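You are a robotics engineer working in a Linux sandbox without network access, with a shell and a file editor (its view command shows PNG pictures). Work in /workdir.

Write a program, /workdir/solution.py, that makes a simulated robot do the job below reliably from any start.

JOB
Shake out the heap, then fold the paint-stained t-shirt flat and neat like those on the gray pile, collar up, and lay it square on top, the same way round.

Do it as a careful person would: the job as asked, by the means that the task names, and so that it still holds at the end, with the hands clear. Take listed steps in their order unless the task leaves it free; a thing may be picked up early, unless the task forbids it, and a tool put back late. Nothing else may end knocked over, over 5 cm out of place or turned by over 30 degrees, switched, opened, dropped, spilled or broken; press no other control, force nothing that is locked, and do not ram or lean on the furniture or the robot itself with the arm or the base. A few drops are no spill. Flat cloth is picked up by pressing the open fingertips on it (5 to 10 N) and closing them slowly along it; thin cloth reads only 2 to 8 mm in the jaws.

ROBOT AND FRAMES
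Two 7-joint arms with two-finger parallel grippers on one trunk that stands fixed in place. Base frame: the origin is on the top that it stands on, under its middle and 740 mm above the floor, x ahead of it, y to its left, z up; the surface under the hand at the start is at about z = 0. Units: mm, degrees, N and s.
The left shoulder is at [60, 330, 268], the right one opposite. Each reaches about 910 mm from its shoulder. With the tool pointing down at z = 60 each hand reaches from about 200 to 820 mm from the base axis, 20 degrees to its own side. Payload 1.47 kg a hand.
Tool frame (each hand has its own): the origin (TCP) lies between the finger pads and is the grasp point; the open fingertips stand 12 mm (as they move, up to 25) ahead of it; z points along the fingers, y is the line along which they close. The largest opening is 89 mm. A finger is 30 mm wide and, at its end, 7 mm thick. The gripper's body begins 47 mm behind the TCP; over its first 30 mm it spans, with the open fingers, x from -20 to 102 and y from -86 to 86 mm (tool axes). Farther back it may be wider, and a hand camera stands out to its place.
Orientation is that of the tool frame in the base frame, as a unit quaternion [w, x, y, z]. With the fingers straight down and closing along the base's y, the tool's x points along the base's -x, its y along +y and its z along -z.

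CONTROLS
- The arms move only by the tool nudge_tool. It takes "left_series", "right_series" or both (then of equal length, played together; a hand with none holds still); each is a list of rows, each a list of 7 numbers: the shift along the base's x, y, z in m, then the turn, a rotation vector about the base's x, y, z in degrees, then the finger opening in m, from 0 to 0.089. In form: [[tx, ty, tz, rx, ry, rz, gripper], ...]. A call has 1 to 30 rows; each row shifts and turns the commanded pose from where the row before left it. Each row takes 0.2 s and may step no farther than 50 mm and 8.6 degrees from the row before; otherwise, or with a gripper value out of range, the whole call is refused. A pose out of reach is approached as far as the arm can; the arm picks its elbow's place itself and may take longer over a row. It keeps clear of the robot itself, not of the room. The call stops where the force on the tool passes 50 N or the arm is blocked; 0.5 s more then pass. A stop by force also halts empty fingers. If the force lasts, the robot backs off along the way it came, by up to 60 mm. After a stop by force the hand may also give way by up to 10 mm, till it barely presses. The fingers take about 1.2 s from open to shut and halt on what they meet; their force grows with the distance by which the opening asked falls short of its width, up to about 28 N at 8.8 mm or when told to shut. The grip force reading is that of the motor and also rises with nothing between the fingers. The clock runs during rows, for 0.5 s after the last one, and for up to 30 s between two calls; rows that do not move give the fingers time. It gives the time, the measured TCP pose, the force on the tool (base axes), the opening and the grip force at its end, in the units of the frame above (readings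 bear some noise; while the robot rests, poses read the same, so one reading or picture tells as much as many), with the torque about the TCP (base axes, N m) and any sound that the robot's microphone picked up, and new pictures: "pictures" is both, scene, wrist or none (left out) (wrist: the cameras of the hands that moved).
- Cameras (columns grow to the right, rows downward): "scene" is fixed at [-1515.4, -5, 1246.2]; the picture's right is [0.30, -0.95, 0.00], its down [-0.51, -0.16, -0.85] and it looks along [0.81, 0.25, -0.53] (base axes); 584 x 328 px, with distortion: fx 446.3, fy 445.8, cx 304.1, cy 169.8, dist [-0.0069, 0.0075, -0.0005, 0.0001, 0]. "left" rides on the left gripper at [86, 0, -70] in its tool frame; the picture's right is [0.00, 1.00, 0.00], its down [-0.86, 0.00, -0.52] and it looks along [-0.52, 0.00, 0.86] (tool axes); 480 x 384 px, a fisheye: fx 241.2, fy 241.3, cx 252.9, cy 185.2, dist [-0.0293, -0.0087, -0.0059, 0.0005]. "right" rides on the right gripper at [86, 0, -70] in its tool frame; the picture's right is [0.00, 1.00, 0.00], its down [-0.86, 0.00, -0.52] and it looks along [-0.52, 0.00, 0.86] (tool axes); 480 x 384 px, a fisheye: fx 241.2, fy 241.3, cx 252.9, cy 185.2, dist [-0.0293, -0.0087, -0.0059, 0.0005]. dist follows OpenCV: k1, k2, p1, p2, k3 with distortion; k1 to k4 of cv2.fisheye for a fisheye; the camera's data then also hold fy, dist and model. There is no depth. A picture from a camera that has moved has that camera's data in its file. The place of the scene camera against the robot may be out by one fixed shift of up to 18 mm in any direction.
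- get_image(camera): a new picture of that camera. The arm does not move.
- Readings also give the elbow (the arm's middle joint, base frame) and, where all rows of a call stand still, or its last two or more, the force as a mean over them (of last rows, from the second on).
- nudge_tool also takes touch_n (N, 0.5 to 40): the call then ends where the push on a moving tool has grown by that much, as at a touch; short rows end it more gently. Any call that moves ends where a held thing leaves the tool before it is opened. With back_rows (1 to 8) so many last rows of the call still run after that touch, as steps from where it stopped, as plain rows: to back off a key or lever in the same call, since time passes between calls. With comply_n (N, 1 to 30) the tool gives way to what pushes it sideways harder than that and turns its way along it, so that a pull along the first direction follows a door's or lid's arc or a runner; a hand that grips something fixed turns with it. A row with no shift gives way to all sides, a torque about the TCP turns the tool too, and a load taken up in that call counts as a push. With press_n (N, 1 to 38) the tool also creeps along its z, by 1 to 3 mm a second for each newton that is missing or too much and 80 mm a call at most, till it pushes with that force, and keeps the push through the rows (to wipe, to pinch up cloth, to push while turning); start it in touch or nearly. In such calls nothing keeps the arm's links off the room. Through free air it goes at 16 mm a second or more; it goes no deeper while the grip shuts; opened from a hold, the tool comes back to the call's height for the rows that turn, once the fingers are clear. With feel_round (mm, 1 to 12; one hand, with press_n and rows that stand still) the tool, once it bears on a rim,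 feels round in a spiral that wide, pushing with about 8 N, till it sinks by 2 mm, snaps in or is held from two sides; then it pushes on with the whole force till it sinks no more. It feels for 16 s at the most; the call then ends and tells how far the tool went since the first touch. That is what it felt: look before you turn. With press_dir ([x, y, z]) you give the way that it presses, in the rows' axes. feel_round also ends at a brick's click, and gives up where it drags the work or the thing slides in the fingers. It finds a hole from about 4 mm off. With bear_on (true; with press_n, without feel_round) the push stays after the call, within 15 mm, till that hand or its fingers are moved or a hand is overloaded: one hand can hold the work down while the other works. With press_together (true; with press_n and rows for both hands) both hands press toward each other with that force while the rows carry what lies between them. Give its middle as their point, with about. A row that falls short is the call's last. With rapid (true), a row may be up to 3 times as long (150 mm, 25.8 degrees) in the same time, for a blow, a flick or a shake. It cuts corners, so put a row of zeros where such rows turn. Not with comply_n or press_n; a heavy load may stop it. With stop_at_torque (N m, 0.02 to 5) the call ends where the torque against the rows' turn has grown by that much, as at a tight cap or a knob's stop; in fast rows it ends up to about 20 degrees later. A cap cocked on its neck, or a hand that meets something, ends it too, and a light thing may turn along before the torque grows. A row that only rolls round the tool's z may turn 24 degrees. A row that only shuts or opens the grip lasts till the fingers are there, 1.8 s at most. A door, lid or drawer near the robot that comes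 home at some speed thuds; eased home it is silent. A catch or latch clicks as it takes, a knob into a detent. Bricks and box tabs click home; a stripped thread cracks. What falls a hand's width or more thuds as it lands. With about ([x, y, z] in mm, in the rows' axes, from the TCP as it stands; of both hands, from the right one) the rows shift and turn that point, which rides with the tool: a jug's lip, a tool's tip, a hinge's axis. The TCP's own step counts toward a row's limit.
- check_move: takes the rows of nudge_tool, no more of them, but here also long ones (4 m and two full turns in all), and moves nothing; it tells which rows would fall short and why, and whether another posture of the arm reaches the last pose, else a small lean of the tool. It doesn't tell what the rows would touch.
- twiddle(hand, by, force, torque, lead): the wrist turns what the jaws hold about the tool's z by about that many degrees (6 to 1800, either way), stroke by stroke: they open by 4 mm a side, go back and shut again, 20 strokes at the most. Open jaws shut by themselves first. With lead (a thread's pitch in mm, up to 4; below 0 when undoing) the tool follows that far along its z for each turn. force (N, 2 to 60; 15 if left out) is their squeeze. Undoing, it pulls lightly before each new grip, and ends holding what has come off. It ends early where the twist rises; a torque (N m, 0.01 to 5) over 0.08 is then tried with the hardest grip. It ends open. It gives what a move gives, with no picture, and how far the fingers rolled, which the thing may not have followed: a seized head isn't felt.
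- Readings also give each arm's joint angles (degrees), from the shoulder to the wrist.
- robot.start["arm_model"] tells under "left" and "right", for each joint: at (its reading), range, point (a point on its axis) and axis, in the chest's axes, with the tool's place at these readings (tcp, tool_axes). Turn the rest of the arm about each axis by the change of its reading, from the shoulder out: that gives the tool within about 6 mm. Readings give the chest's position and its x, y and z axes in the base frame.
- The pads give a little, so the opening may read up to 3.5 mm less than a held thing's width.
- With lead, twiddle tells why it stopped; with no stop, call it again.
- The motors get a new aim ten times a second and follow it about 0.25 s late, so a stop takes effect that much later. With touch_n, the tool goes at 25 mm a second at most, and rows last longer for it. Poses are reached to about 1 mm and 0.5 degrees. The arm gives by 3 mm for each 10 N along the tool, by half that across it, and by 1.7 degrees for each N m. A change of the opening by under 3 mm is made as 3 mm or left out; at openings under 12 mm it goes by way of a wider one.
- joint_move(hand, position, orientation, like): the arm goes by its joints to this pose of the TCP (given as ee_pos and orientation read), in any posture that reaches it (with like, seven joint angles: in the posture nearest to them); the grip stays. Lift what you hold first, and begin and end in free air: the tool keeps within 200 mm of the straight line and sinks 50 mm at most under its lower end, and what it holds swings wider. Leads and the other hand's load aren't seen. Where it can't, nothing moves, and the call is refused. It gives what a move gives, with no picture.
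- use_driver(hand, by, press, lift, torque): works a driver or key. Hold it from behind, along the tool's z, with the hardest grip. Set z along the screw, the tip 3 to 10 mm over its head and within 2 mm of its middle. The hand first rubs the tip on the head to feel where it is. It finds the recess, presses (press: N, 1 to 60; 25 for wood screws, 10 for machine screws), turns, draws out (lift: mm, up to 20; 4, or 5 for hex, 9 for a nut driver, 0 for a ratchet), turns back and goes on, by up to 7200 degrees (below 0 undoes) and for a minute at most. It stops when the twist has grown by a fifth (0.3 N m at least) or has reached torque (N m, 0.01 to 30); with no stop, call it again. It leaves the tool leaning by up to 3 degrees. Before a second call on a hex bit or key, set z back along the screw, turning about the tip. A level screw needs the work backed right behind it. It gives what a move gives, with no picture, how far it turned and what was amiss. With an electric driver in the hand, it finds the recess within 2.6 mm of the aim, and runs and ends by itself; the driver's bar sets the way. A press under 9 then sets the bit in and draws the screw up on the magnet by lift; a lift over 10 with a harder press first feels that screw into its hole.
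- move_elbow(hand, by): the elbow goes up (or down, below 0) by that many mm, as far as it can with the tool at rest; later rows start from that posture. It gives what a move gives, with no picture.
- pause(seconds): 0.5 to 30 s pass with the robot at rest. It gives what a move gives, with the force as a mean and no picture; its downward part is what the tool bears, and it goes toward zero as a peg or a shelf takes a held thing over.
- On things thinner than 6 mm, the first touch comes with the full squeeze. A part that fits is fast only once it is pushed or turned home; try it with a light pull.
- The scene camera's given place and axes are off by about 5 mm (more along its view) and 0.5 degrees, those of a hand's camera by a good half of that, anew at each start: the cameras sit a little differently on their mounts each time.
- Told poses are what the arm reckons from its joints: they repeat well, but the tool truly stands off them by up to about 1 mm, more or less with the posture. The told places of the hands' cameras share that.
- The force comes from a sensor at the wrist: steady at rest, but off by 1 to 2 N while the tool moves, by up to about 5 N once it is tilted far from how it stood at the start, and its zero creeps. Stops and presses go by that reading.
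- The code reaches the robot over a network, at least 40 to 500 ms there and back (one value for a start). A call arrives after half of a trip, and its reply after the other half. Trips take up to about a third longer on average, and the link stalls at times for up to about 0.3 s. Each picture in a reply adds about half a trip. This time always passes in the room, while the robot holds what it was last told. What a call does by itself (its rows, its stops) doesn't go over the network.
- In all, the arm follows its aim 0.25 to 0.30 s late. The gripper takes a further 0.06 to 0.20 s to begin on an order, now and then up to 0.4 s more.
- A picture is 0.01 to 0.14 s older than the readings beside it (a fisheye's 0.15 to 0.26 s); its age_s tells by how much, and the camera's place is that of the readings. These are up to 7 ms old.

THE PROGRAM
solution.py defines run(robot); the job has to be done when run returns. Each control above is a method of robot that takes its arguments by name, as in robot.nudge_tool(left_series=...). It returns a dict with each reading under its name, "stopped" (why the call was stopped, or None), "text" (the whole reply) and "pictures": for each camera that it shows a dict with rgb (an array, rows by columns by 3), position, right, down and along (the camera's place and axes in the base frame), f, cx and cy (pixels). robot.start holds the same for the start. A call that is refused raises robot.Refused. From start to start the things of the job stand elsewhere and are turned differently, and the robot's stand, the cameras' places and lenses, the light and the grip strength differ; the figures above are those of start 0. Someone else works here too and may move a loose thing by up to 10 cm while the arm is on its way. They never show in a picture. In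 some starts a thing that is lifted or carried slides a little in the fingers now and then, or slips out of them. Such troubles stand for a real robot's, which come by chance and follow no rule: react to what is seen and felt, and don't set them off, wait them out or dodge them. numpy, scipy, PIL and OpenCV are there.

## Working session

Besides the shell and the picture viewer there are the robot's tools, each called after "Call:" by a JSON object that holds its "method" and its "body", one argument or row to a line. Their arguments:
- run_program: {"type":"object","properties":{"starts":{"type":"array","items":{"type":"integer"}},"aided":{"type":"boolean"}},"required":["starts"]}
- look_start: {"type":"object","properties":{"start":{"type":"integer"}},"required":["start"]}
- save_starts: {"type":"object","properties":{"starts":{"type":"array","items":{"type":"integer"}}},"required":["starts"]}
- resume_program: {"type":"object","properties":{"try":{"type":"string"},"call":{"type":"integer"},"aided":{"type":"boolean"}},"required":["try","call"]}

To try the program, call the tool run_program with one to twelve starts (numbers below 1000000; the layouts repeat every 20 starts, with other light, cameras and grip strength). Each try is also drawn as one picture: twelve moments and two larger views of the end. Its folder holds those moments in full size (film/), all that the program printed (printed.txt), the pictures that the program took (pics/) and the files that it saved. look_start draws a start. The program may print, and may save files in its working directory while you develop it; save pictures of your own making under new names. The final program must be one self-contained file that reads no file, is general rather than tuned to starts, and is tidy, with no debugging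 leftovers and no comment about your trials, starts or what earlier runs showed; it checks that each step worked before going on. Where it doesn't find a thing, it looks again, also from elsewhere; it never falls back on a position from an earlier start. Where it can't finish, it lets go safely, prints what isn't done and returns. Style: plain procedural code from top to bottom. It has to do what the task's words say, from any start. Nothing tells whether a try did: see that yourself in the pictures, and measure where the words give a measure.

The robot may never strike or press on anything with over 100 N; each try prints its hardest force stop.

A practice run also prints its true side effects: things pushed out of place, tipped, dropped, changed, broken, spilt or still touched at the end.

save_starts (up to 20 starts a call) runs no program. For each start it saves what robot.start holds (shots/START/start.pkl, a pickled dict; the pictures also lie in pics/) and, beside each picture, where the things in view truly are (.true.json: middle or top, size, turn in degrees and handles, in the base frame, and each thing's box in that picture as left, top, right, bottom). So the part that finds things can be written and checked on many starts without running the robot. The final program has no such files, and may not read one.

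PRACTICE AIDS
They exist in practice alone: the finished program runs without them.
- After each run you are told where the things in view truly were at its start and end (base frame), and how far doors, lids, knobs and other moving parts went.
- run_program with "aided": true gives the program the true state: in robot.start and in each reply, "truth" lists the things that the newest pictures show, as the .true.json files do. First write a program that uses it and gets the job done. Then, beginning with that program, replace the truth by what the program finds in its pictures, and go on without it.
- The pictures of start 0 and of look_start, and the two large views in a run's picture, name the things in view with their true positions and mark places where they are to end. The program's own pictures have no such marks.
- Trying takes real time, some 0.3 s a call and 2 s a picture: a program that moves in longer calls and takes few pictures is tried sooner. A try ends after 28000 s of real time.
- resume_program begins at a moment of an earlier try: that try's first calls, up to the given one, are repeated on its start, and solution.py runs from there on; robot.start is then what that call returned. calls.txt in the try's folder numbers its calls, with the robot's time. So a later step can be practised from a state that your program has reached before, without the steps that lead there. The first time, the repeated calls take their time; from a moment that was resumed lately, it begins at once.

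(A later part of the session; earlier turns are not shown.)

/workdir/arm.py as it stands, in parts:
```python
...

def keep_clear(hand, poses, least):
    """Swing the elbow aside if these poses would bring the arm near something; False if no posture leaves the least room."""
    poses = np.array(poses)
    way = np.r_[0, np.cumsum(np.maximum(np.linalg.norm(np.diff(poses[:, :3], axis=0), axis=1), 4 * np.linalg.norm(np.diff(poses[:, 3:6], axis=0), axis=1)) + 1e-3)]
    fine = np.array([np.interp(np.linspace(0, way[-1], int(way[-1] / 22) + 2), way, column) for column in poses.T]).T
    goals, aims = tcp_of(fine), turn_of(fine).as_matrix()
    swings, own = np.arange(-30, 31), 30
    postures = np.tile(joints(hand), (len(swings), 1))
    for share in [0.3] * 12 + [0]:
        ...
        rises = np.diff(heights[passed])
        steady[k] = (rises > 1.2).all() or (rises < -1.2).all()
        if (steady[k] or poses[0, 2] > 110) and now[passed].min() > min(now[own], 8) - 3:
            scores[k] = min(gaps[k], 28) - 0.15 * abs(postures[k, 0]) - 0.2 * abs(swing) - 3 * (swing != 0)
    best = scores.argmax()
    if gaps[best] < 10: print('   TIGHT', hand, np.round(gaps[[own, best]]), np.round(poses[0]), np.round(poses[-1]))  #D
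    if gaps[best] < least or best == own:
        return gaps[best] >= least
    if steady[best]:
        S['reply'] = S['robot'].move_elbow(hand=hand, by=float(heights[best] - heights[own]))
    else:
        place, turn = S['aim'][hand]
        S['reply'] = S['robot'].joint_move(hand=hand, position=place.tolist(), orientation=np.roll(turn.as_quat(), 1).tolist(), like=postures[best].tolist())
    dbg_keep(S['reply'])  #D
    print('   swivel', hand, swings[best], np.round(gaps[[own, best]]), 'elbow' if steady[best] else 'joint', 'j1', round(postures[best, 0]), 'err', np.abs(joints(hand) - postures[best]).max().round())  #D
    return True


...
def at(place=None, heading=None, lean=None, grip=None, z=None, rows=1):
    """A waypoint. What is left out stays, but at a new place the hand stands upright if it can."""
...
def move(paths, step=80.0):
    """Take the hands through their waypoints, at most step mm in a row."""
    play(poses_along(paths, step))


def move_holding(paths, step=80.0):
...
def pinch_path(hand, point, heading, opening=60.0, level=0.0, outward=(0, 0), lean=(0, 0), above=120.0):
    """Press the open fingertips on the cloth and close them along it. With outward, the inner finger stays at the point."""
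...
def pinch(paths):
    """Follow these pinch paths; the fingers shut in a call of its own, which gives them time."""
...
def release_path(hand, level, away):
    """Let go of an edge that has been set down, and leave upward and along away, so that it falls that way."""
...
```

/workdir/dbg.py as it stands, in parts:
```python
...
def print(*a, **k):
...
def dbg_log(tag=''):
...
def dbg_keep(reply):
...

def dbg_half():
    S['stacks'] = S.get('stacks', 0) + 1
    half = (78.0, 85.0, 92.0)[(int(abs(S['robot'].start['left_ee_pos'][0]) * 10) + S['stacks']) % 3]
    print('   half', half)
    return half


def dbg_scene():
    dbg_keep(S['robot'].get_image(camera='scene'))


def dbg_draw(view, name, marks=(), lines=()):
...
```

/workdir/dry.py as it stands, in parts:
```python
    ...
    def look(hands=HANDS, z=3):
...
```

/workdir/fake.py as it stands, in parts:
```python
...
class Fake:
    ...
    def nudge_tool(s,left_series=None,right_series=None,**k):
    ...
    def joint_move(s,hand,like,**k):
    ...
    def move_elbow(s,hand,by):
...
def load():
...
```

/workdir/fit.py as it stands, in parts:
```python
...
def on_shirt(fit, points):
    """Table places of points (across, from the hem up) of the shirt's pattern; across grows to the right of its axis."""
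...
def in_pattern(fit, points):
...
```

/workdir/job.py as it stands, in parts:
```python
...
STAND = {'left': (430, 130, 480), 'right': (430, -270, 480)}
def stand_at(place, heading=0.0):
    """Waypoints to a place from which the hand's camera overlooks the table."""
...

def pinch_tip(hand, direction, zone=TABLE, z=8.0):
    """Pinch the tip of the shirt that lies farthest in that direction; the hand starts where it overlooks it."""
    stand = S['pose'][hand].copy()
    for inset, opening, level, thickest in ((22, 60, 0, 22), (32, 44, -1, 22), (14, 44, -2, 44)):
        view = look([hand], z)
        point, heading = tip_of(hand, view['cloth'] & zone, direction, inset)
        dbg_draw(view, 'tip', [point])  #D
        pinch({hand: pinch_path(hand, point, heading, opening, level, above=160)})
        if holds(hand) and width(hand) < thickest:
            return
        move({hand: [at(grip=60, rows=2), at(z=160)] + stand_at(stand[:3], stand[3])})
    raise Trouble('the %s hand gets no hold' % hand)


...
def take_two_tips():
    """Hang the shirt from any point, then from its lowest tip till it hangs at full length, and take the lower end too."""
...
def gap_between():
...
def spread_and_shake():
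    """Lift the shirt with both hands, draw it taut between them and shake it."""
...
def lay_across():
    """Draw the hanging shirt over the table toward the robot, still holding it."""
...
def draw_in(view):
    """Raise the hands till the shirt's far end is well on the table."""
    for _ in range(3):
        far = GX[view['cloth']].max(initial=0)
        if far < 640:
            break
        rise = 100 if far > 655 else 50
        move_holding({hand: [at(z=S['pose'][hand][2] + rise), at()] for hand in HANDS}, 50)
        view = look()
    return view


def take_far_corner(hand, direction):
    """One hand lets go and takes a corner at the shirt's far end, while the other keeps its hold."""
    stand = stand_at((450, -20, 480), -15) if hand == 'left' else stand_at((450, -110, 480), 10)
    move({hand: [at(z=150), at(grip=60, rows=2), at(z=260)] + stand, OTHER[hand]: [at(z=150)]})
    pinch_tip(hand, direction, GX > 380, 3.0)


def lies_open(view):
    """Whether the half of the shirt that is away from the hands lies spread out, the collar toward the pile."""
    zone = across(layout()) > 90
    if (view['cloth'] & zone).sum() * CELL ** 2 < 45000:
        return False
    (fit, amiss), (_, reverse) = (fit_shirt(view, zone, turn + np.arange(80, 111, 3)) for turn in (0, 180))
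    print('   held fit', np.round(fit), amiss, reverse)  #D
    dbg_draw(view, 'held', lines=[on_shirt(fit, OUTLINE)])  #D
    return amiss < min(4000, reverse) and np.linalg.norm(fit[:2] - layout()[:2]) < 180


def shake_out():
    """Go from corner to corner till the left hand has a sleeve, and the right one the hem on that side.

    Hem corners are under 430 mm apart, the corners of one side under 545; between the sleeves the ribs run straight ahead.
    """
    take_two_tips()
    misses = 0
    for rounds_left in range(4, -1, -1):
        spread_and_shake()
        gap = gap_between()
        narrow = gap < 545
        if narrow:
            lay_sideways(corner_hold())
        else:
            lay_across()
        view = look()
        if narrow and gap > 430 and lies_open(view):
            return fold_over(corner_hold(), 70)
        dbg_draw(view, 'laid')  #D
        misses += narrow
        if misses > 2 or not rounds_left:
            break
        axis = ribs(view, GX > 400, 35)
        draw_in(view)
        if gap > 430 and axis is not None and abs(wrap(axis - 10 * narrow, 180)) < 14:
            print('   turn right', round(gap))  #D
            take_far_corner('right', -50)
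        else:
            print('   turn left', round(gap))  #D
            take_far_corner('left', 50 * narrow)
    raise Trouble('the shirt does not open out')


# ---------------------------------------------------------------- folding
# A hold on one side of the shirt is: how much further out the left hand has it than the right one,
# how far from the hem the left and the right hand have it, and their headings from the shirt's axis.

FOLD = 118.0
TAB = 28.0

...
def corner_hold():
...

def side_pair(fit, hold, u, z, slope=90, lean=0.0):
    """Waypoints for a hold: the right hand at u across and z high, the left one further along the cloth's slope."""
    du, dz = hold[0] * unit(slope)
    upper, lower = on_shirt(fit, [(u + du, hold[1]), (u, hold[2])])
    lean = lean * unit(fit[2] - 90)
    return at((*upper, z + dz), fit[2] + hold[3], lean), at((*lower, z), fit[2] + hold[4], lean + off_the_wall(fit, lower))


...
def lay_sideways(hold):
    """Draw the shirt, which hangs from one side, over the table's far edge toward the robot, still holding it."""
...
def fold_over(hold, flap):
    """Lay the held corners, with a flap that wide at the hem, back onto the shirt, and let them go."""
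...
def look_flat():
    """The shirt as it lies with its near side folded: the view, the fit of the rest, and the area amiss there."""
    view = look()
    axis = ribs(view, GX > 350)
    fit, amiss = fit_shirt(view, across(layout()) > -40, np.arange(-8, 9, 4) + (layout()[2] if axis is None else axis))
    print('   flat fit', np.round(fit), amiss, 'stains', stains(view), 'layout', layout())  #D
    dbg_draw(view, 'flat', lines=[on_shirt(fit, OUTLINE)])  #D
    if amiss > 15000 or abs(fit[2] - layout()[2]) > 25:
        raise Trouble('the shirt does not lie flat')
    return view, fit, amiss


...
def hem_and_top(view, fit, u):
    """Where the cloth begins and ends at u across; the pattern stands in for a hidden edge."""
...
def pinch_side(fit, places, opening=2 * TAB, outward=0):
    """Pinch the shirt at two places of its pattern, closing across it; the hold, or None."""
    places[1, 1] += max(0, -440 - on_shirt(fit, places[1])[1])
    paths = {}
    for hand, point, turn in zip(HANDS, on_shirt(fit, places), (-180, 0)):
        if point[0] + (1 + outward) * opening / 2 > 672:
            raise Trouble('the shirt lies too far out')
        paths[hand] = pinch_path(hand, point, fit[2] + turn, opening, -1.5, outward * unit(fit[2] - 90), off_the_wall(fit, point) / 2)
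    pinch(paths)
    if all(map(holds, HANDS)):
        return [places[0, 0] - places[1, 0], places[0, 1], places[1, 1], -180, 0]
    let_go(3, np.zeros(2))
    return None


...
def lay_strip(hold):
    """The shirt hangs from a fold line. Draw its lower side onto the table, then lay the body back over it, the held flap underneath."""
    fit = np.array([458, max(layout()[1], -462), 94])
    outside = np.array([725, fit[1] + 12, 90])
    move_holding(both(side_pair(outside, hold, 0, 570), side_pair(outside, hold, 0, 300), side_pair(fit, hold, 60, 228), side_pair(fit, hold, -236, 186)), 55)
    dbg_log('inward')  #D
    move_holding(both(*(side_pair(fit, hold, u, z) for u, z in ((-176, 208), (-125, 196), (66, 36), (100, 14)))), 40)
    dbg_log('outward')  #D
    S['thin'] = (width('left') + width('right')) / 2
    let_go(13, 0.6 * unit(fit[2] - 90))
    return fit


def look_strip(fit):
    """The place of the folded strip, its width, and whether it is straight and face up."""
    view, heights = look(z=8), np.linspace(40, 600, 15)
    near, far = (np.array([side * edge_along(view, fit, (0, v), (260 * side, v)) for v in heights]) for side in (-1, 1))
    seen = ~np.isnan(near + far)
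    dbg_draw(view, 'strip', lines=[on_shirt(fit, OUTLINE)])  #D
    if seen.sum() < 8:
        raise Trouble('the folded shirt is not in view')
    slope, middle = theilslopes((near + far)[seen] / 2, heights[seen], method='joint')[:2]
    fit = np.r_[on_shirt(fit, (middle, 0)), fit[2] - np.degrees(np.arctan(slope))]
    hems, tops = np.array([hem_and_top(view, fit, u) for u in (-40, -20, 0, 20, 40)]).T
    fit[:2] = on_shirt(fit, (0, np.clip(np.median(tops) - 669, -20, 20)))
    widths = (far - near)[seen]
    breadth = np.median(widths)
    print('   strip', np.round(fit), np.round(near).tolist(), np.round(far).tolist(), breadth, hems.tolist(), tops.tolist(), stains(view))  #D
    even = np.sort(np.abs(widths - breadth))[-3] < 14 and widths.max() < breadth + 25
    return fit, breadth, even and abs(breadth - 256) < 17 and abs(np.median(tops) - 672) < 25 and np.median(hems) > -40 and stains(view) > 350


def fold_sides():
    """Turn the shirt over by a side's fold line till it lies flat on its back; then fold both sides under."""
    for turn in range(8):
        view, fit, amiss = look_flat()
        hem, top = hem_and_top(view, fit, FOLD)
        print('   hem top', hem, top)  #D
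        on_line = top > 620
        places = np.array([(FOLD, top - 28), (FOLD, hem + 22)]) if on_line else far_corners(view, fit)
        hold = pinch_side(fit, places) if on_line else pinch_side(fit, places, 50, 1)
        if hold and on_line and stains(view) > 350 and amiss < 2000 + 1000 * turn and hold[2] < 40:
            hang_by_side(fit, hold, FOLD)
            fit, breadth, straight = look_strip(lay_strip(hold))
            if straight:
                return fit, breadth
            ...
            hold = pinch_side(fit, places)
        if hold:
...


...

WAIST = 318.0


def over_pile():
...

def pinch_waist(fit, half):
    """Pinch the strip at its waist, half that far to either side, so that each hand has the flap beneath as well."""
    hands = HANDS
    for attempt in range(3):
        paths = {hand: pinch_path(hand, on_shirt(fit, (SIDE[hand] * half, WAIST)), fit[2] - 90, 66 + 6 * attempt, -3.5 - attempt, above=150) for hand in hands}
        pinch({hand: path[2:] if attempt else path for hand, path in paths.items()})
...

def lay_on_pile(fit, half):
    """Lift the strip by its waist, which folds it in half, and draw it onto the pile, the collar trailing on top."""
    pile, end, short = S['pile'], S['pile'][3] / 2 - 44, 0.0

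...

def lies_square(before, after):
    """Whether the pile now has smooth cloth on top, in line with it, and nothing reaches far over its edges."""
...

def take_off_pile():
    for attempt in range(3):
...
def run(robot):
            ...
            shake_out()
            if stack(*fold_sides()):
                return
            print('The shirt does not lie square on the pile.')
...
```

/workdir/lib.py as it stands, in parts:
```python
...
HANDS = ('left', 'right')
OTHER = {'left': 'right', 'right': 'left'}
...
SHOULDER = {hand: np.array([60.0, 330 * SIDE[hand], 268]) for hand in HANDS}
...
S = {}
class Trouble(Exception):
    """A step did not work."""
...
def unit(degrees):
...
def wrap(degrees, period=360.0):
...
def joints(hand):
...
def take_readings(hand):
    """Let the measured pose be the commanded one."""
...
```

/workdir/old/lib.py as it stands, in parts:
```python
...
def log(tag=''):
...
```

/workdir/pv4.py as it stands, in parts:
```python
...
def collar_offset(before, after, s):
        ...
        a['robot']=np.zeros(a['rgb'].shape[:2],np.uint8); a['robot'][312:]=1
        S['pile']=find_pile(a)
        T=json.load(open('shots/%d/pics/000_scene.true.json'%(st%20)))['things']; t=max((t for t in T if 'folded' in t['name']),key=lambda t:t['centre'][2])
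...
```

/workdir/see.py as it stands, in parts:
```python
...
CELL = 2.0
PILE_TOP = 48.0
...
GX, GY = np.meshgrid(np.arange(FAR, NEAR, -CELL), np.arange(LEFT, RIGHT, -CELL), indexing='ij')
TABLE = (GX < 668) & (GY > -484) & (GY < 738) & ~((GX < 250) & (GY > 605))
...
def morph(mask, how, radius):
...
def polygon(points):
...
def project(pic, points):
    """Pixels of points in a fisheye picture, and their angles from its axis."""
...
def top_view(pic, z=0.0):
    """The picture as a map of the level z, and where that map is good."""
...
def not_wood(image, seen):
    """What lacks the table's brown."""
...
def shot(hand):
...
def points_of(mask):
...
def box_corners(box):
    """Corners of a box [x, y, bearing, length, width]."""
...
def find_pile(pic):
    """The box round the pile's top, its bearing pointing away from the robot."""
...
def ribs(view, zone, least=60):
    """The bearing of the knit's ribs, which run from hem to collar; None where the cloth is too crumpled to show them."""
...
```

View /workdir/v/m.png

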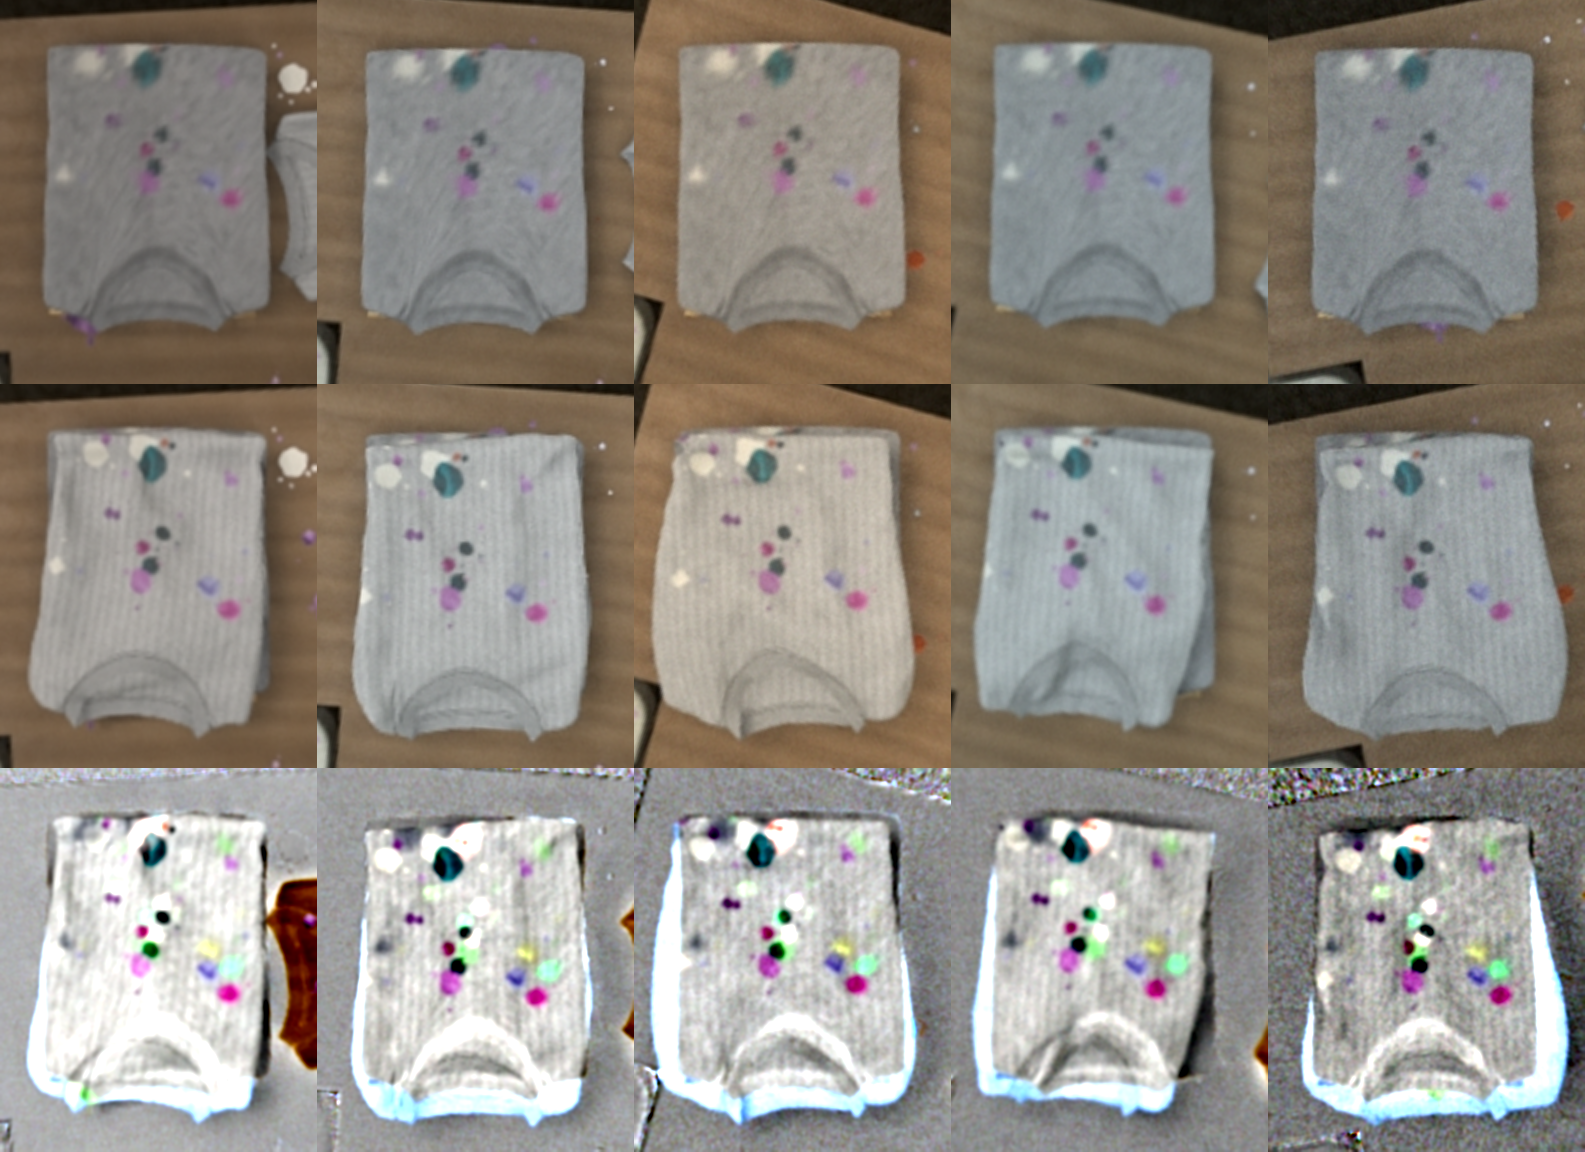

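```bash
cd /workdir && python - <<'E'
s=open('pv4.py').read()
s=s.replace("S['pile']=find_pile(a)","first=np.array(open(d+'/out.txt').read().split('pile [')[1].split(']')[0].split(),float); S['pile']=find_pile(a); print('again',S['pile'] is not None,'first',first)\n        if S['pile'] is None: S['pile']=first")
open('pv4.py','w').write(s)
E
python pv4.py runs/025_start{64,65,70,75,77} runs/023_start{28,30}
python - <<'E'
import glob,json,numpy as np,solution as sol
for d in sorted(glob.glob('runs/025_*')):
    st=int(d.split('start')[-1])
    T=json.load(open('shots/%d/pics/000_scene.true.json'%(st%20)))['things']; t=max((t for t in T if 'folded' in t['name']),key=lambda t:t['centre'][2])
    out=[]
    for x in open(d+'/out.txt').read().split('pile [')[1:4]:
        b=np.array(x.split(']')[0].split(),float); out.append((np.round(sol.in_pattern(np.array([*t['centre'][:2],t['yaw']-90]),b[:2])).tolist(),round(b[2]-t['yaw']+90),b[3:].tolist()))
    print(st,out)
E
```

```text
62 [([1.0, 11.0], 0, [352.0, 280.0]), ([0.0, 10.0], 0, [352.0, 280.0]), ([0.0, 10.0], 0, [352.0, 280.0])]
64 [([-1.0, 5.0], 0, [358.0, 282.0])]
65 [([-2.0, 6.0], 1, [349.0, 280.0]), ([-1.0, 6.0], 0, [351.0, 280.0]), ([-3.0, 6.0], 1, [349.0, 280.0])]
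66 [([2.0, 4.0], 0, [347.0, 280.0]), ([2.0, 5.0], 1, [347.0, 280.0]), ([2.0, 4.0], 0, [346.0, 281.0])]
67 [([2.0, 3.0], 0, [348.0, 279.0]), ([3.0, 3.0], 0, [348.0, 280.0]), ([2.0, 3.0], 0, [348.0, 280.0])]
70 [([-2.0, 7.0], 0, [353.0, 284.0]), ([-4.0, 8.0], 1, [352.0, 284.0])]
73 [([3.0, 4.0], 0, [347.0, 287.0]), ([4.0, 3.0], -1, [349.0, 287.0]), ([2.0, 4.0], -1, [348.0, 288.0])]
74 [([-3.0, 5.0], 0, [353.0, 282.0]), ([-6.0, 5.0], 1, [353.0, 282.0]), ([-5.0, 5.0], 1, [353.0, 282.0])]
75 [([-7.0, 12.0], 0, [349.0, 282.0]), ([-7.0, 11.0], 1, [349.0, 282.0])]
76 [([-1.0, 9.0], 1, [358.0, 285.0]), ([1.0, 8.0], 0, [359.0, 284.0]), ([1.0, 8.0], 0, [359.0, 284.0])]
77 [([-1.0, 5.0], 1, [350.0, 282.0]), ([-1.0, 5.0], 1, [350.0, 282.0]), ([-2.0, 5.0], 1, [350.0, 282.0])]
78 [([-2.0, 5.0], 0, [354.0, 280.0]), ([0.0, 5.0], -1, [354.0, 282.0]), ([0.0, 5.0], -1, [354.0, 282.0])]
```

View /workdir/v/m.png

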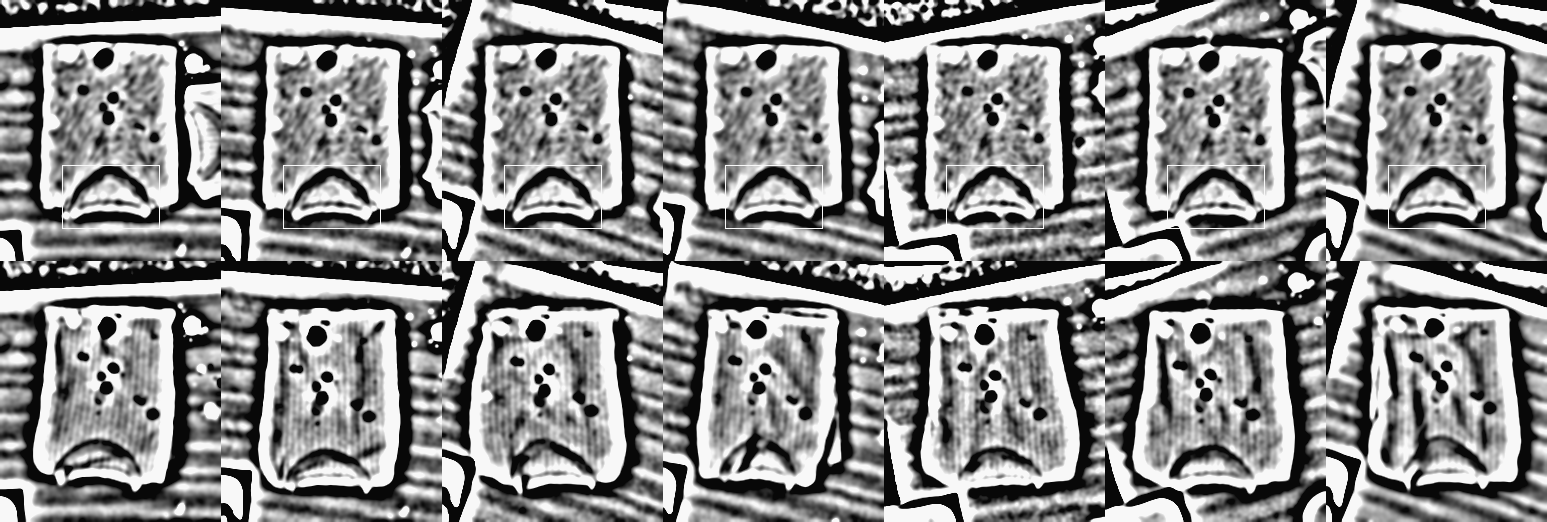

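```bash
cd /workdir && tail -14 out.txt; rm out.txt
```

```text
again False first [449. 422.  -3. 358. 282.]
runs/025_start64 [449. 422.  -3. 358. 282.] true centre in seen frame [ 1. -5.] [([-28.0, -10.0], 0.42), ([-28.0, -10.0], 0.45), ([-26.0, -14.0], 0.56)]
again True first [431. 463.   5. 349. 280.]
runs/025_start65 [429. 464.   5. 350. 281.] true centre in seen frame [ 3. -5.] [([-2.0, -24.0], 0.43), ([-2.0, -24.0], 0.48), ([-2.0, -26.0], 0.63)]
again True first [435. 511.  16. 353. 284.]
runs/025_start70 [436. 512.  17. 353. 283.] true centre in seen frame [ 3. -8.] [([-6.0, -18.0], 0.45), ([-6.0, -20.0], 0.57), ([-8.0, -20.0], 0.71)]
again True first [447. 479.  12. 349. 282.]
runs/025_start75 [446. 480.  11. 348. 280.] true centre in seen frame [  8. -10.] [([-32.0, -14.0], 0.49), ([-30.0, -16.0], 0.56), ([-30.0, -16.0], 0.68)]
again True first [446. 502. -10. 350. 282.]
runs/025_start77 [445. 504. -11. 350. 282.] true centre in seen frame [ 2. -3.] [([14.0, -24.0], 0.43), ([12.0, -26.0], 0.49), ([8.0, -28.0], 0.65)]
again True first [411. 483. -18. 357. 283.]
runs/023_start28 [409. 484. -18. 358. 282.] true centre in seen frame [ 1. -7.] [([-8.0, -18.0], 0.4), ([-10.0, -18.0], 0.52), ([-12.0, -20.0], 0.7)]
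again True first [437. 507.  16. 353. 285.]
runs/023_start30 [438. 508.  17. 353. 284.] true centre in seen frame [-1. -9.] [([16.0, -14.0], 0.58), ([16.0, -16.0], 0.61), ([18.0, -18.0], 0.72)]
```

```bash
cd /workdir && cp job.py old/job_025b.py && cp lib.py old/lib_025.py && cp see.py old/see_025.py && python - <<'E'
def sub(f,a,b):
    s=open(f).read(); assert s.count(a)==1,(f,a,s.count(a)); open(f,'w').write(s.replace(a,b))

# ---- arm: posture reset
sub('arm.py','''def keep_clear(hand, poses, least):''','''def change_posture(hand, like):
    """Move the joints toward that posture, the tool ending where it is."""
    place, turn = S['aim'][hand]
    try:
        S['reply'] = S['robot'].joint_move(hand=hand, position=place.tolist(), orientation=np.roll(turn.as_quat(), 1).tolist(), like=like.tolist())
        dbg_keep(S['reply'])  #D
    except S['robot'].Refused:
        print('   REFUSED', traceback.format_exc()[-200:])  #D
        return False
    return True


def unwind(hand):
    """The shoulder creeps round as the arm works; turn it back when the hand stands high and empty."""
    plain, leeway = (20, 35) if hand == 'left' else (3, 18)
    pose, excess = S['pose'][hand], joints(hand)[0] - plain
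    if 450 < pose[2] < 570 and pose[6] > 80 and abs(excess) > leeway:
        print('   unwind', hand, joints(hand), end=' ')  #D
        change_posture(hand, joints(hand) + excess * np.array([-1, 0, 1, 0, 0, 0, 0]))
        print(joints(hand))  #D


def keep_clear(hand, poses, least):''')
sub('arm.py','''    if steady[best]:
        S['reply'] = S['robot'].move_elbow(hand=hand, by=float(heights[best] - heights[own]))
    else:
        place, turn = S['aim'][hand]
        S['reply'] = S['robot'].joint_move(hand=hand, position=place.tolist(), orientation=np.roll(turn.as_quat(), 1).tolist(), like=postures[best].tolist())
    dbg_keep(S['reply'])  #D
    print('   swivel', hand, swings[best], np.round(gaps[[own, best]]), 'elbow' if steady[best] else 'joint', 'j1', round(postures[best, 0]), 'err', np.abs(joints(hand) - postures[best]).max().round())  #D
    return True
''','''    print('   swivel', hand, swings[best], np.round(gaps[[own, best]]), 'elbow' if steady[best] else 'joint', 'j1', round(postures[best, 0]))  #D
    if not steady[best]:
        return change_posture(hand, postures[best])
    S['reply'] = S['robot'].move_elbow(hand=hand, by=float(heights[best] - heights[own]))
    dbg_keep(S['reply'])  #D
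    return True
''')
sub('arm.py','''at most step mm in a row."""
''','''at most step mm in a row."""
    for hand in paths:
        unwind(hand)
''')

# ---- shake-out policy
sub('job.py','''def pinch_tip(hand, direction, zone=TABLE, z=8.0):
    """Pinch the tip of the shirt that lies farthest in that direction; the hand starts where it overlooks it."""
''','''def far_end(view):
    return GX[view['cloth']].max(initial=0)


def pinch_tip(hand, direction, depth=700.0, z=8.0):
    """Pinch the tip that lies farthest in that direction, within depth of the shirt's far end; the hand starts where it overlooks it."""
''')
sub('job.py',"view['cloth'] & zone, direction, inset)","view['cloth'] & (GX > far_end(view) - depth), direction, inset)")
sub('job.py','''        far = GX[view['cloth']].max(initial=0)
        if far < 640:
            break
        rise = 100 if far > 655 else 50
        move_holding({hand: [at(z=S['pose'][hand][2] + rise), at()] for hand in HANDS}, 50)
        view = look()
    return view
''','''        if far_end(view) < 640:
            return
        rise = 100 if far_end(view) > 655 else 50
        move_holding({hand: [at(z=S['pose'][hand][2] + rise), at()] for hand in HANDS}, 50)
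        view = look()


def lay_short():
    """A shirt that hangs short is laid anew from lower down, so that its far end comes free of the hands."""
    move_holding({hand: [at((x, S['pose'][hand][1], z)) for x, z in ((640, 420), (450, 140))] for hand in HANDS}, 65)
''')
sub('job.py',"pinch_tip(hand, direction, GX > 380, 3.0)","pinch_tip(hand, direction, 200.0, 3.0)")
sub('job.py',"amiss < min(4000, reverse)","amiss < min(9500, 0.75 * reverse)")
s=open('job.py').read()
a=s.index('def shake_out():'); b=s.index('# ---------------------------------------------------------------- folding')
s=s[:a]+'''def shake_out():
    """Go from corner to corner till the left hand has a sleeve, and the right one the hem on that side.

    The hem's corners are under 440 mm apart, those of one side under 545. The ribs run straight
    away from the hands if these have both sleeves or both corners of the hem.
    """
    take_two_tips()
    takers, short = [], False
    for _ in range(10):
        spread_and_shake()
        gap = gap_between()
        narrow = gap < 545
        if narrow:
            lay_sideways(corner_hold())
        else:
            lay_across()
        view = look()
        if narrow and gap > 425 and lies_open(view):
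            return fold_over(corner_hold(), 70)
        dbg_draw(view, 'laid')  #D
        axis = ribs(view, GX > 400, 35)
        lengthwise = axis is not None and abs(wrap(axis - 10 * narrow, 180)) < 20
        was_short, short = short, far_end(view) < 480
        if short:
            hand = OTHER[takers[-1]] if was_short else max(HANDS, key=width)
            direction = 30 * (hand == 'left')
            lay_short()
        elif lengthwise:
            hand, direction = ('right', -50) if gap > 440 else ('left', 85)
        else:
            hand, direction = 'right' if takers[-3:] == ['left'] * 3 else 'left', 0
        print('   turn', hand, direction, round(gap), 'far', far_end(view))  #D
        draw_in(view)
        take_far_corner(hand, direction)
        takers.append(hand)
    raise Trouble('the shirt does not open out')


'''+s[b:]
open('job.py','w').write(s)

# ---- folding
sub('job.py','FOLD = 118.0','FOLD = 123.0')
sub('job.py','''def side_pair(fit, hold, u, z, slope=90, lean=0.0):''','''def topmost(fit, u):
    """How far up the shirt, at u across, the left fingers can come down beside the pile and the arm's foot."""
    heights = np.arange(760, 400, -2.0)
    points = on_shirt(fit, np.c_[np.full_like(heights, u), heights])
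    free = (in_pattern(S['pile'][:3], points)[:, 0] > S['pile'][4] / 2 + 24) & (np.linalg.norm(points - SHOULDER['left'][:2], axis=1) > 175)
    return heights[free].max(initial=400)


def side_pair(fit, hold, u, z, slope=90, lean=0.0):''')
sub('job.py','''    upper, lower = on_shirt(fit, [(u + du, hold[1]), (u, hold[2])])
''','''    top = hold[1] if z + dz > 80 else min(hold[1], topmost(fit, u + du))
    upper, lower = on_shirt(fit, [(u + du, top), (u, hold[2])])
''')
sub('job.py','''    places[1, 1] += max(0, -440''','''    places[0, 1] = min(places[0, 1], topmost(fit, places[0, 0]))
    places[1, 1] += max(0, -440''')
sub('job.py',"amiss > 15000","amiss > 20000")
sub('job.py',"side_pair(fit, hold, 60, 228), side_pair(fit, hold, -236, 186))","side_pair(fit, hold, 60, 238), side_pair(fit, hold, -236, 196))")
sub('job.py',"((-176, 208), (-125, 196), (66, 36), (100, 14))","((-176, 218), (-125, 206), (76, 36), (110, 14))")
sub('job.py',"abs(breadth - 256) < 17","abs(breadth - 264) < 17")
sub('job.py',"on_line = top > 620","on_line = top > 618 and hem_and_top(view, fit, 205)[0] < hem + 45")
sub('job.py',"print('   hem top', hem, top)","print('   hem top', hem, round(top), hem_and_top(view, fit, 205)[0])")

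# ---- stacking
sub('job.py',"S['pile'][3] / 2 - 44","S['pile'][3] / 2 - 33")
sub('job.py',"WAIST = 318.0\n","WAIST = 318.0\nSPAN = 83.0\n")
s=open('job.py').read()
s=s.replace('def pinch_waist(fit, half):','def pinch_waist(fit):').replace('half that far to either side, so that','at either side, so that').replace('def lay_on_pile(fit, half):','def lay_on_pile(fit):').replace('SIDE[hand] * half','SIDE[hand] * SPAN')
a=s.index('def lies_square('); b=s.index('def take_off_pile')
s=s[:a]+'''def collar_offset(before, after):
    """How far the collar on top lies to the right of the one beneath and ahead of it, and how much alike they are."""
    points = on_shirt(S['pile'][:3], np.dstack(np.meshgrid(np.arange(-156, 157, CELL), np.arange(-10, -255, -CELL))))
    shades = []
    for pic, z in ((before, PILE_TOP), (after, PILE_TOP + 10)):
        u, v, _ = np.float32(project(pic, np.insert(points, 2, z, axis=2)))
        tone = np.log(cv2.remap(pic['rgb'].sum(2, dtype=np.float32), u, v, cv2.INTER_LINEAR) + 12)
        shades.append(np.clip(cv2.GaussianBlur(tone, (0, 0), 1.5) - cv2.GaussianBlur(tone, (0, 0), 14), -0.05, 0.05))
    _, likeness, _, corner = cv2.minMaxLoc(cv2.matchTemplate(shades[1], shades[0][30:-30, 30:-30], cv2.TM_CCOEFF_NORMED))
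    return (corner[0] - 30) * CELL, (30 - corner[1]) * CELL, likeness


def stroke_aside(aside, force=4.0):
    """The collar end lies that far to the right: press the fingertips on it and draw it back to the middle."""
    pile, still = S['pile'], [0, 0, 0, 0, 0, 0, 0.07]
    start = on_shirt(pile[:3], (aside - 85 * np.sign(aside), -85))
    move({'left': [at((*start, 160), pile[2] + 90, grip=70), at(z=PILE_TOP + 24)]})
    step = [*map(float, aside / 5000 * unit(pile[2] + 90)), *still[2:]]
    S['reply'] = S['robot'].nudge_tool(left_series=[still] * 8 + [step] * 5 + [still] * 2, press_n=force)
    dbg_keep(S['reply'])  #D
    take_readings('left')
    dbg_log('stroked')  #D
    move({'left': [at(z=160)] + over_pile()})


def overhang(before, after):
    """How far the new cloth reaches over the pile's sides, and over its ends."""
    pile = S['pile']
    new = not_wood(*top_view(after, PILE_TOP + 10)) & ~morph(not_wood(*top_view(before, PILE_TOP + 10)), cv2.MORPH_DILATE, 4)
    offsets = np.abs(in_pattern(pile[:3], points_of(morph(new, cv2.MORPH_OPEN, 4))))
    dbg_draw(dict(image=top_view(after, PILE_TOP + 10)[0], cloth=new), 'end', lines=[box_corners(pile)])  #D
    return offsets[offsets.max(1) < 400].max(0, initial=0) - pile[:2:-1] / 2


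def square_up(before):
    """Stroke the collar end to the pile's middle; whether the shirt then lies square, smooth and collar up."""
    for strokes_left in (2, 1, 0):
        after = shot('left')
        aside, ahead, likeness = collar_offset(before, after)
        over = overhang(before, after)
        print('   collar', aside, ahead, round(likeness, 2), 'over', np.round(over))  #D
        if not strokes_left or likeness < 0.4 or abs(aside) < 10:
            break
        stroke_aside(aside, dbg_force())
    image, seen = top_view(after, PILE_TOP + 10)
    axis = ribs(dict(image=image, cloth=polygon(box_corners(S['pile']))), seen)
    dbg_lab(before)  #D
    return likeness > 0.4 and abs(aside) < 20 and -32 < ahead < 20 and (over < [22, 36]).all() and axis is not None and abs(wrap(axis - S['pile'][2], 180)) < 9


def stack(fit):
    """Look for the pile anew and lay the strip on it, folded in half; whether it then lies square."""
    move({'left': over_pile()})
    before = shot('left')
    pile = find_pile(before)
    if pile is not None:
        S['pile'] = pile
    move({'left': stand_at(STAND['left'])})
    pinch_waist(fit)
    lay_on_pile(fit)
    dbg_log('done')  #D
    return square_up(before)


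'''+s[b:]
open('job.py','w').write(s)
sub('job.py',"            if stack(*fold_sides()):\n","            if stack(fold_sides()) and dbg_once():\n")
sub('job.py',"                return fit, breadth\n","                return fit\n")

s=open('dbg.py').read()
a=s.index('def dbg_half'); b=s.index('def dbg_scene')
s=s[:a]+'''def dbg_force():
    return (3.0, 6.0)[int(abs(S['robot'].start['left_ee_pos'][0]) * 10) % 2]


def dbg_once():
    print('ACCEPTED')
    return False


def dbg_tug(aside):
    pile = S['pile']
    start = on_shirt(pile[:3], (aside - 85 * np.sign(aside), -70))
    pinch({'left': pinch_path('left', start, pile[2] + 90, 44, PILE_TOP + 4, above=110)})
    move({'left': [at(z=PILE_TOP + 18), at(start + aside * unit(pile[2] + 90)), at(z=PILE_TOP + 14)]}, 15)
    move({'left': release_path('left', PILE_TOP + 14, np.zeros(2)) + over_pile()})


def dbg_lab(before):
    def measure(tag):
        after = shot('left')
        found = collar_offset(before, after)
        print('   lab', tag, np.round(found, 2), 'over', np.round(overhang(before, after)))
        return found[0]
    print('   lab force', dbg_force())
    way = 1 if int(S['reply']['t']) % 2 else -1
    stroke_aside(22.0 * way, dbg_force())
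    aside = measure('stroke %d' % (-22 * way))
    if abs(aside) > 4:
        stroke_aside(aside, dbg_force())
        aside = measure('stroke %d' % -aside)
    dbg_tug(-20.0 * way)
    measure('tug %d' % (20 * way))


'''+s[b:]
open('dbg.py','w').write(s)
E
sh b.sh; cat b.sh fall.sh f3.py f5.py dry.py fake.py
```

```text
cat lib.py arm.py see.py fit.py job.py dbg.py "$@" > solution.py
# sh fall.sh script starts... : runs the fake on these piles
f=$1; shift; sh b.sh dry.py
export OMP_NUM_THREADS=1 OPENBLAS_NUM_THREADS=1
echo "$@" | tr ' ' '\n' | xargs -P 2 -I{} sh -c "timeout 200 python $f {} > tmp/f_{}.txt 2>&1"
for s in "$@"; do echo == $s; tail -14 tmp/f_$s.txt | cut -c1-170; done
import fake, numpy as np, sys, json
sol=fake.load(); S=sol.S; st=int(sys.argv[1])
F=fake.Fake(sol,st)
T=json.load(open('shots/%d/pics/000_scene.true.json'%st))['things']; t=max((t for t in T if 'folded' in t['name']),key=lambda t:t['centre'][2])
sol.begin(F); a=t['yaw']-90
sol.dry_setup(dict(ribs=[100]*9),[*(t['centre'][:2]+12*sol.unit(a)),a,353,283])
F.say=False; sol.dbg_log=lambda t='':None
sol.print=lambda *a: print(*a) if 'TIGHT' in a[0] or 'short' in a[0] or 'joint' in str(a) else None
sol.move({h: sol.stand_at(sol.STAND[h]) for h in sol.HANDS})
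F.say=True if len(sys.argv)>2 else 2
F.taut=610; fit=sol.fold_sides()
sol.stack(*fit)
sol.holds=lambda h:h=='left'; sol.take_off_pile(); sol.put_down(); sol.move({'left': sol.stand_at((400, 330, 490)), 'right': sol.stand_at((400, -100, 490))})
import fake, numpy as np, sys, json
sol=fake.load(); S=sol.S; st=int(sys.argv[1])
F=fake.Fake(sol,st)
T=json.load(open('shots/%d/pics/000_scene.true.json'%st))['things']; t=max((t for t in T if 'folded' in t['name']),key=lambda t:t['centre'][2])
sol.begin(F)
sol.dry_setup(dict(tips=[(360,60),(440,130),(470,20),(450,140),(590,-280),(620,-80),(600,100)],ribs=[3,45,102]+[102]*9,stains=[900,0]),[*t['centre'][:2],t['yaw']-90,366,286])
sol.move({'left': sol.stand_at((400,330,490)), 'right': sol.stand_at((400, -100, 490))})
F.say=True if len(sys.argv)>2 else 2
sol.dbg_log=lambda t='':None
tauts=iter([650,700,400,500]); sp=sol.spread_and_shake
def sp2(): F.taut=next(tauts); sp()
sol.spread_and_shake=sp2
ds=iter([300,500]); do=sol.draw_out
def do2(): do(); return next(ds)
sol.draw_out=do2
sol.lies_open=lambda v:True
sol.shake_out()
print('T',F.t)


def dry_setup(script, pile=None, lifted=0):
    """Scripted perception, for runs without cloth."""
    global width, look, holds, ribs, fit_shirt, stains, dbg_draw, dbg_scene, dbg_end, pinch_path, find_pile, shot, tip_of, lies_square
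    real_tip, real_pinch = tip_of, pinch_path
    it = {k: iter(v) for k, v in script.items()}
    def look(hands=HANDS, z=3):
        fit = layout() - [26, 0, 0] if z != 8 else np.array([458, max(layout()[1], -462), 94])
        cloth = polygon(on_shirt(fit, [(-126, 0), (126, 0), (126, 650), (74, 682), (0, 667), (-74, 682), (-126, 650)]))
        return dict(cloth=cloth, known=TABLE, image=np.zeros(GX.shape + (3,), np.float32))
    def tip_of(hand, cloth, direction, inset):
        p = np.array(next(it['tips']), float)
        return real_tip(hand, polygon([p, p - 150 * unit(direction + 35), p - 150 * unit(direction - 35)]), direction, inset)
    holds = lambda hand: True
    lies_square = lambda a, b: True
    real_width = width
    width = lambda hand: max(3.5 + 3 * ('thin' in S), real_width(hand))
    ribs = lambda view, zone, least=0: next(it['ribs'])
    fit_shirt = lambda view, zone, angles: (layout() - [26, 0, 0], 0 if abs(angles[0] - 100) < 60 else 9000)
    faces = iter([0] * 2 + [900] * 99)
    stains = lambda view: next(faces)
    dbg_draw = dbg_scene = lambda *a, **k: None
    dbg_end = lambda: dbg_log('done')
    def pinch_path(hand, point, heading, opening=60.0, level=0.0, *a, **k):
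        return real_pinch(hand, point, heading, opening, level + (lifted if np.hypot(point[0] - 230, point[1] - 40) < 200 else 0), *a, **k)
    if pile is not None:
        find_pile, shot = (lambda pic: np.array(pile, float)), (lambda hand: None)
        S['pile'] = np.array(pile, float)


"""Kinematic stand-in: runs rows through my IK model and reports misses and clearances."""
import pickle, numpy as np, importlib, sys
from scipy.spatial.transform import Rotation as Rot
def seg(a,b,c,d):
    t=np.linspace(0,1,12)[:,None]
    return np.linalg.norm((a+(b-a)*t)[:,None]-(c+(d-c)*t)[None],axis=2).min()
class Fake:
    class Refused(Exception): pass
    def __init__(s,sol,start=0):
        s.sol=sol; s.start=pickle.load(open('/workdir/shots/%d/start.pkl'%start,'rb')); s.t=0
        s.q={h:np.array(s.start[h+'_joint angles'],float) for h in sol.HANDS}
        s.p={h:np.array(s.start[h+'_ee_pos'],float) for h in sol.HANDS}
        s.R={h:Rot.from_quat(np.roll(s.start[h+'_orientation'],-1)) for h in sol.HANDS}
        s.w={h:89. for h in sol.HANDS}; s.say=True; s.taut=470
    def ik(s,h,n=8):
        sol=s.sol; q=s.q[h]; lo,hi=sol.S['arms'][h]['range'].T; Rm=s.R[h].as_matrix()
        for _ in range(n):
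            c,T,P,A=sol.chain(h,q)
            e=np.r_[s.p[h]-c,300*Rot.from_matrix(Rm@T.T).as_rotvec()]
            if np.linalg.norm(e)<0.3: break
            J=np.vstack([np.cross(A,c-P).T,300*A.T]); en=e*min(1,50/np.linalg.norm(e))
            for k in range(2):
                dq=np.degrees(J.T@np.linalg.solve(J@J.T+400*np.eye(6),en))
                bad=(q+dq<lo)|(q+dq>hi)
                if not bad.any(): break
                J[:,bad]=0
            q=np.clip(q+dq,lo,hi)
        v=np.abs(q-s.q[h]).max(); s.q[h]=q
        return np.linalg.norm(e),v
    def limbs(s,h):
        c,T,P,A=s.sol.chain(h,s.q[h]); z=T[:,2]; x=T[:,0]; y=T[:,1]; o=35+s.w[h]*.4
        return [(P[0],P[3],60),(P[3],P[4],60),(P[3]+115*A[3]*s.sol.SIDE[h],P[4],38),(P[4],P[6],50),(P[6],c-90*z,45),(c-70*z-o*y,c-70*z+o*y,22),(c-70*z,c-70*z+80*x,28),(c-50*z,c+10*z,15+s.w[h]/2)]
    def reply(s):
        r=dict(t=s.t,stopped=None,text='',pictures={})
        for h in s.q:
            c,T,P,A=s.sol.chain(h,s.q[h]); ok=np.linalg.norm(c-s.p[h])<3
            r.update({h+'_ee_pos':(s.p[h] if ok else c).tolist(),h+'_orientation':np.roll(s.R[h].as_quat(),1).tolist(),h+'_joint angles':s.q[h].tolist(),h+'_gripper_width':max(s.w[h],4.3),h+'_finger_force':0,h+'_wrist_force':[0,max(0,0.2*(np.linalg.norm(s.p['left']-s.p['right'])-s.taut)),0],h+'_elbow':P[3].tolist()})
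        return r
    def nudge_tool(s,left_series=None,right_series=None,**k):
        ser={h:v for h,v in (('left',left_series),('right',right_series)) if v}
        n=len(list(ser.values())[0]); miss={h:0 for h in ser}; sp={h:0 for h in ser}; arms=wall=mast=base=cramp=j7=1e9; which=()
        for i in range(n):
            for h,v in ser.items():
                q0=s.q[h]
                for sub in range(4):
                    s.p[h]=s.p[h]+np.array(v[i][:3])*250; s.R[h]=Rot.from_rotvec(np.array(v[i][3:6])/4,degrees=True)*s.R[h]; s.w[h]=v[i][6]*1000
                    e,dv=s.ik(h)
                miss[h]=max(miss[h],e); sp[h]=max(sp[h],np.abs(s.q[h]-q0).max())
            L,R=s.limbs('left'),s.limbs('right')
            cramp=min(cramp,*[np.linalg.norm(l[0][0]-l[1][1]) for l in (L,R)]); j7=min(j7,*[175-abs(s.q[h][6]) for h in s.q])
            arms,which=min((arms,which),min((seg(a,b,c,d)-r1-r2,(i,j)) for i,(a,b,r1) in enumerate(L) for j,(c,d,r2) in enumerate(R)))
            wall=min(wall,min(min(a[1],b[1])-r+500+18 for a,b,r in R[:3]),min(min(a[1],b[1])-r+500 for a,b,r in R[3:]+L[3:]))
            mast=min(mast,min(seg(a,b,*s.sol.MAST)-r-22 for a,b,r in L+R))
            base=min(base,min(seg(a,b,np.array([60,y,0]),np.array([60,y,290]))-r-65 for a,b,r in L[3:]+R[3:] for y in (330,-330)))
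        s.t+=n*.2+.7
        if s.say==True or (s.say and (max(miss.values())>3 or min(arms,wall,mast,base,cramp-205,j7+7)<10)): print('t=%.1f rows=%d'%(s.t,n),*['%s %s miss=%.0f v=%.0f'%(h[0],np.round(s.p[h]).astype(int).tolist(),miss[h],sp[h]) for h in ser],which,'arms=%.0f wall=%.0f mast=%.0f base=%.0f cramp=%.0f j7=%.0f'%(arms,wall,mast,base,cramp,j7), '  <<<<' if max(miss.values())>3 or min(arms,wall,mast,base,cramp-205,j7+7)<10 else '')
        return s.reply()
    def joint_move(s,hand,like,**k):
        s.q[hand]=np.array(like); s.ik(hand); s.t+=1.5; return s.reply()
    def move_elbow(s,hand,by):
        sol=s.sol; Z=lambda q:sol.chain(hand,q)[2][3][2]; z=Z(s.q[hand])+by
        go=lambda w:sol.follow(hand,s.q[hand][None],s.p[hand],s.R[hand].as_matrix(),np.array([w*.7]))[0][0]
        way=max((1,-1),key=lambda w:Z(go(w))*np.sign(by))
        for _ in range(300):
            if (Z(s.q[hand])-z)*np.sign(by)>=0: break
            n=go(way)
            if (Z(n)-Z(s.q[hand]))*np.sign(by)<0: break
            s.q[hand]=n
        s.t+=1.5; return s.reply()
def load():
    import solution as sol
    sol.dbg_keep=lambda r:None; sol.dbg_log=lambda t='':print('   --',t); sol.print=print
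    return sol
```

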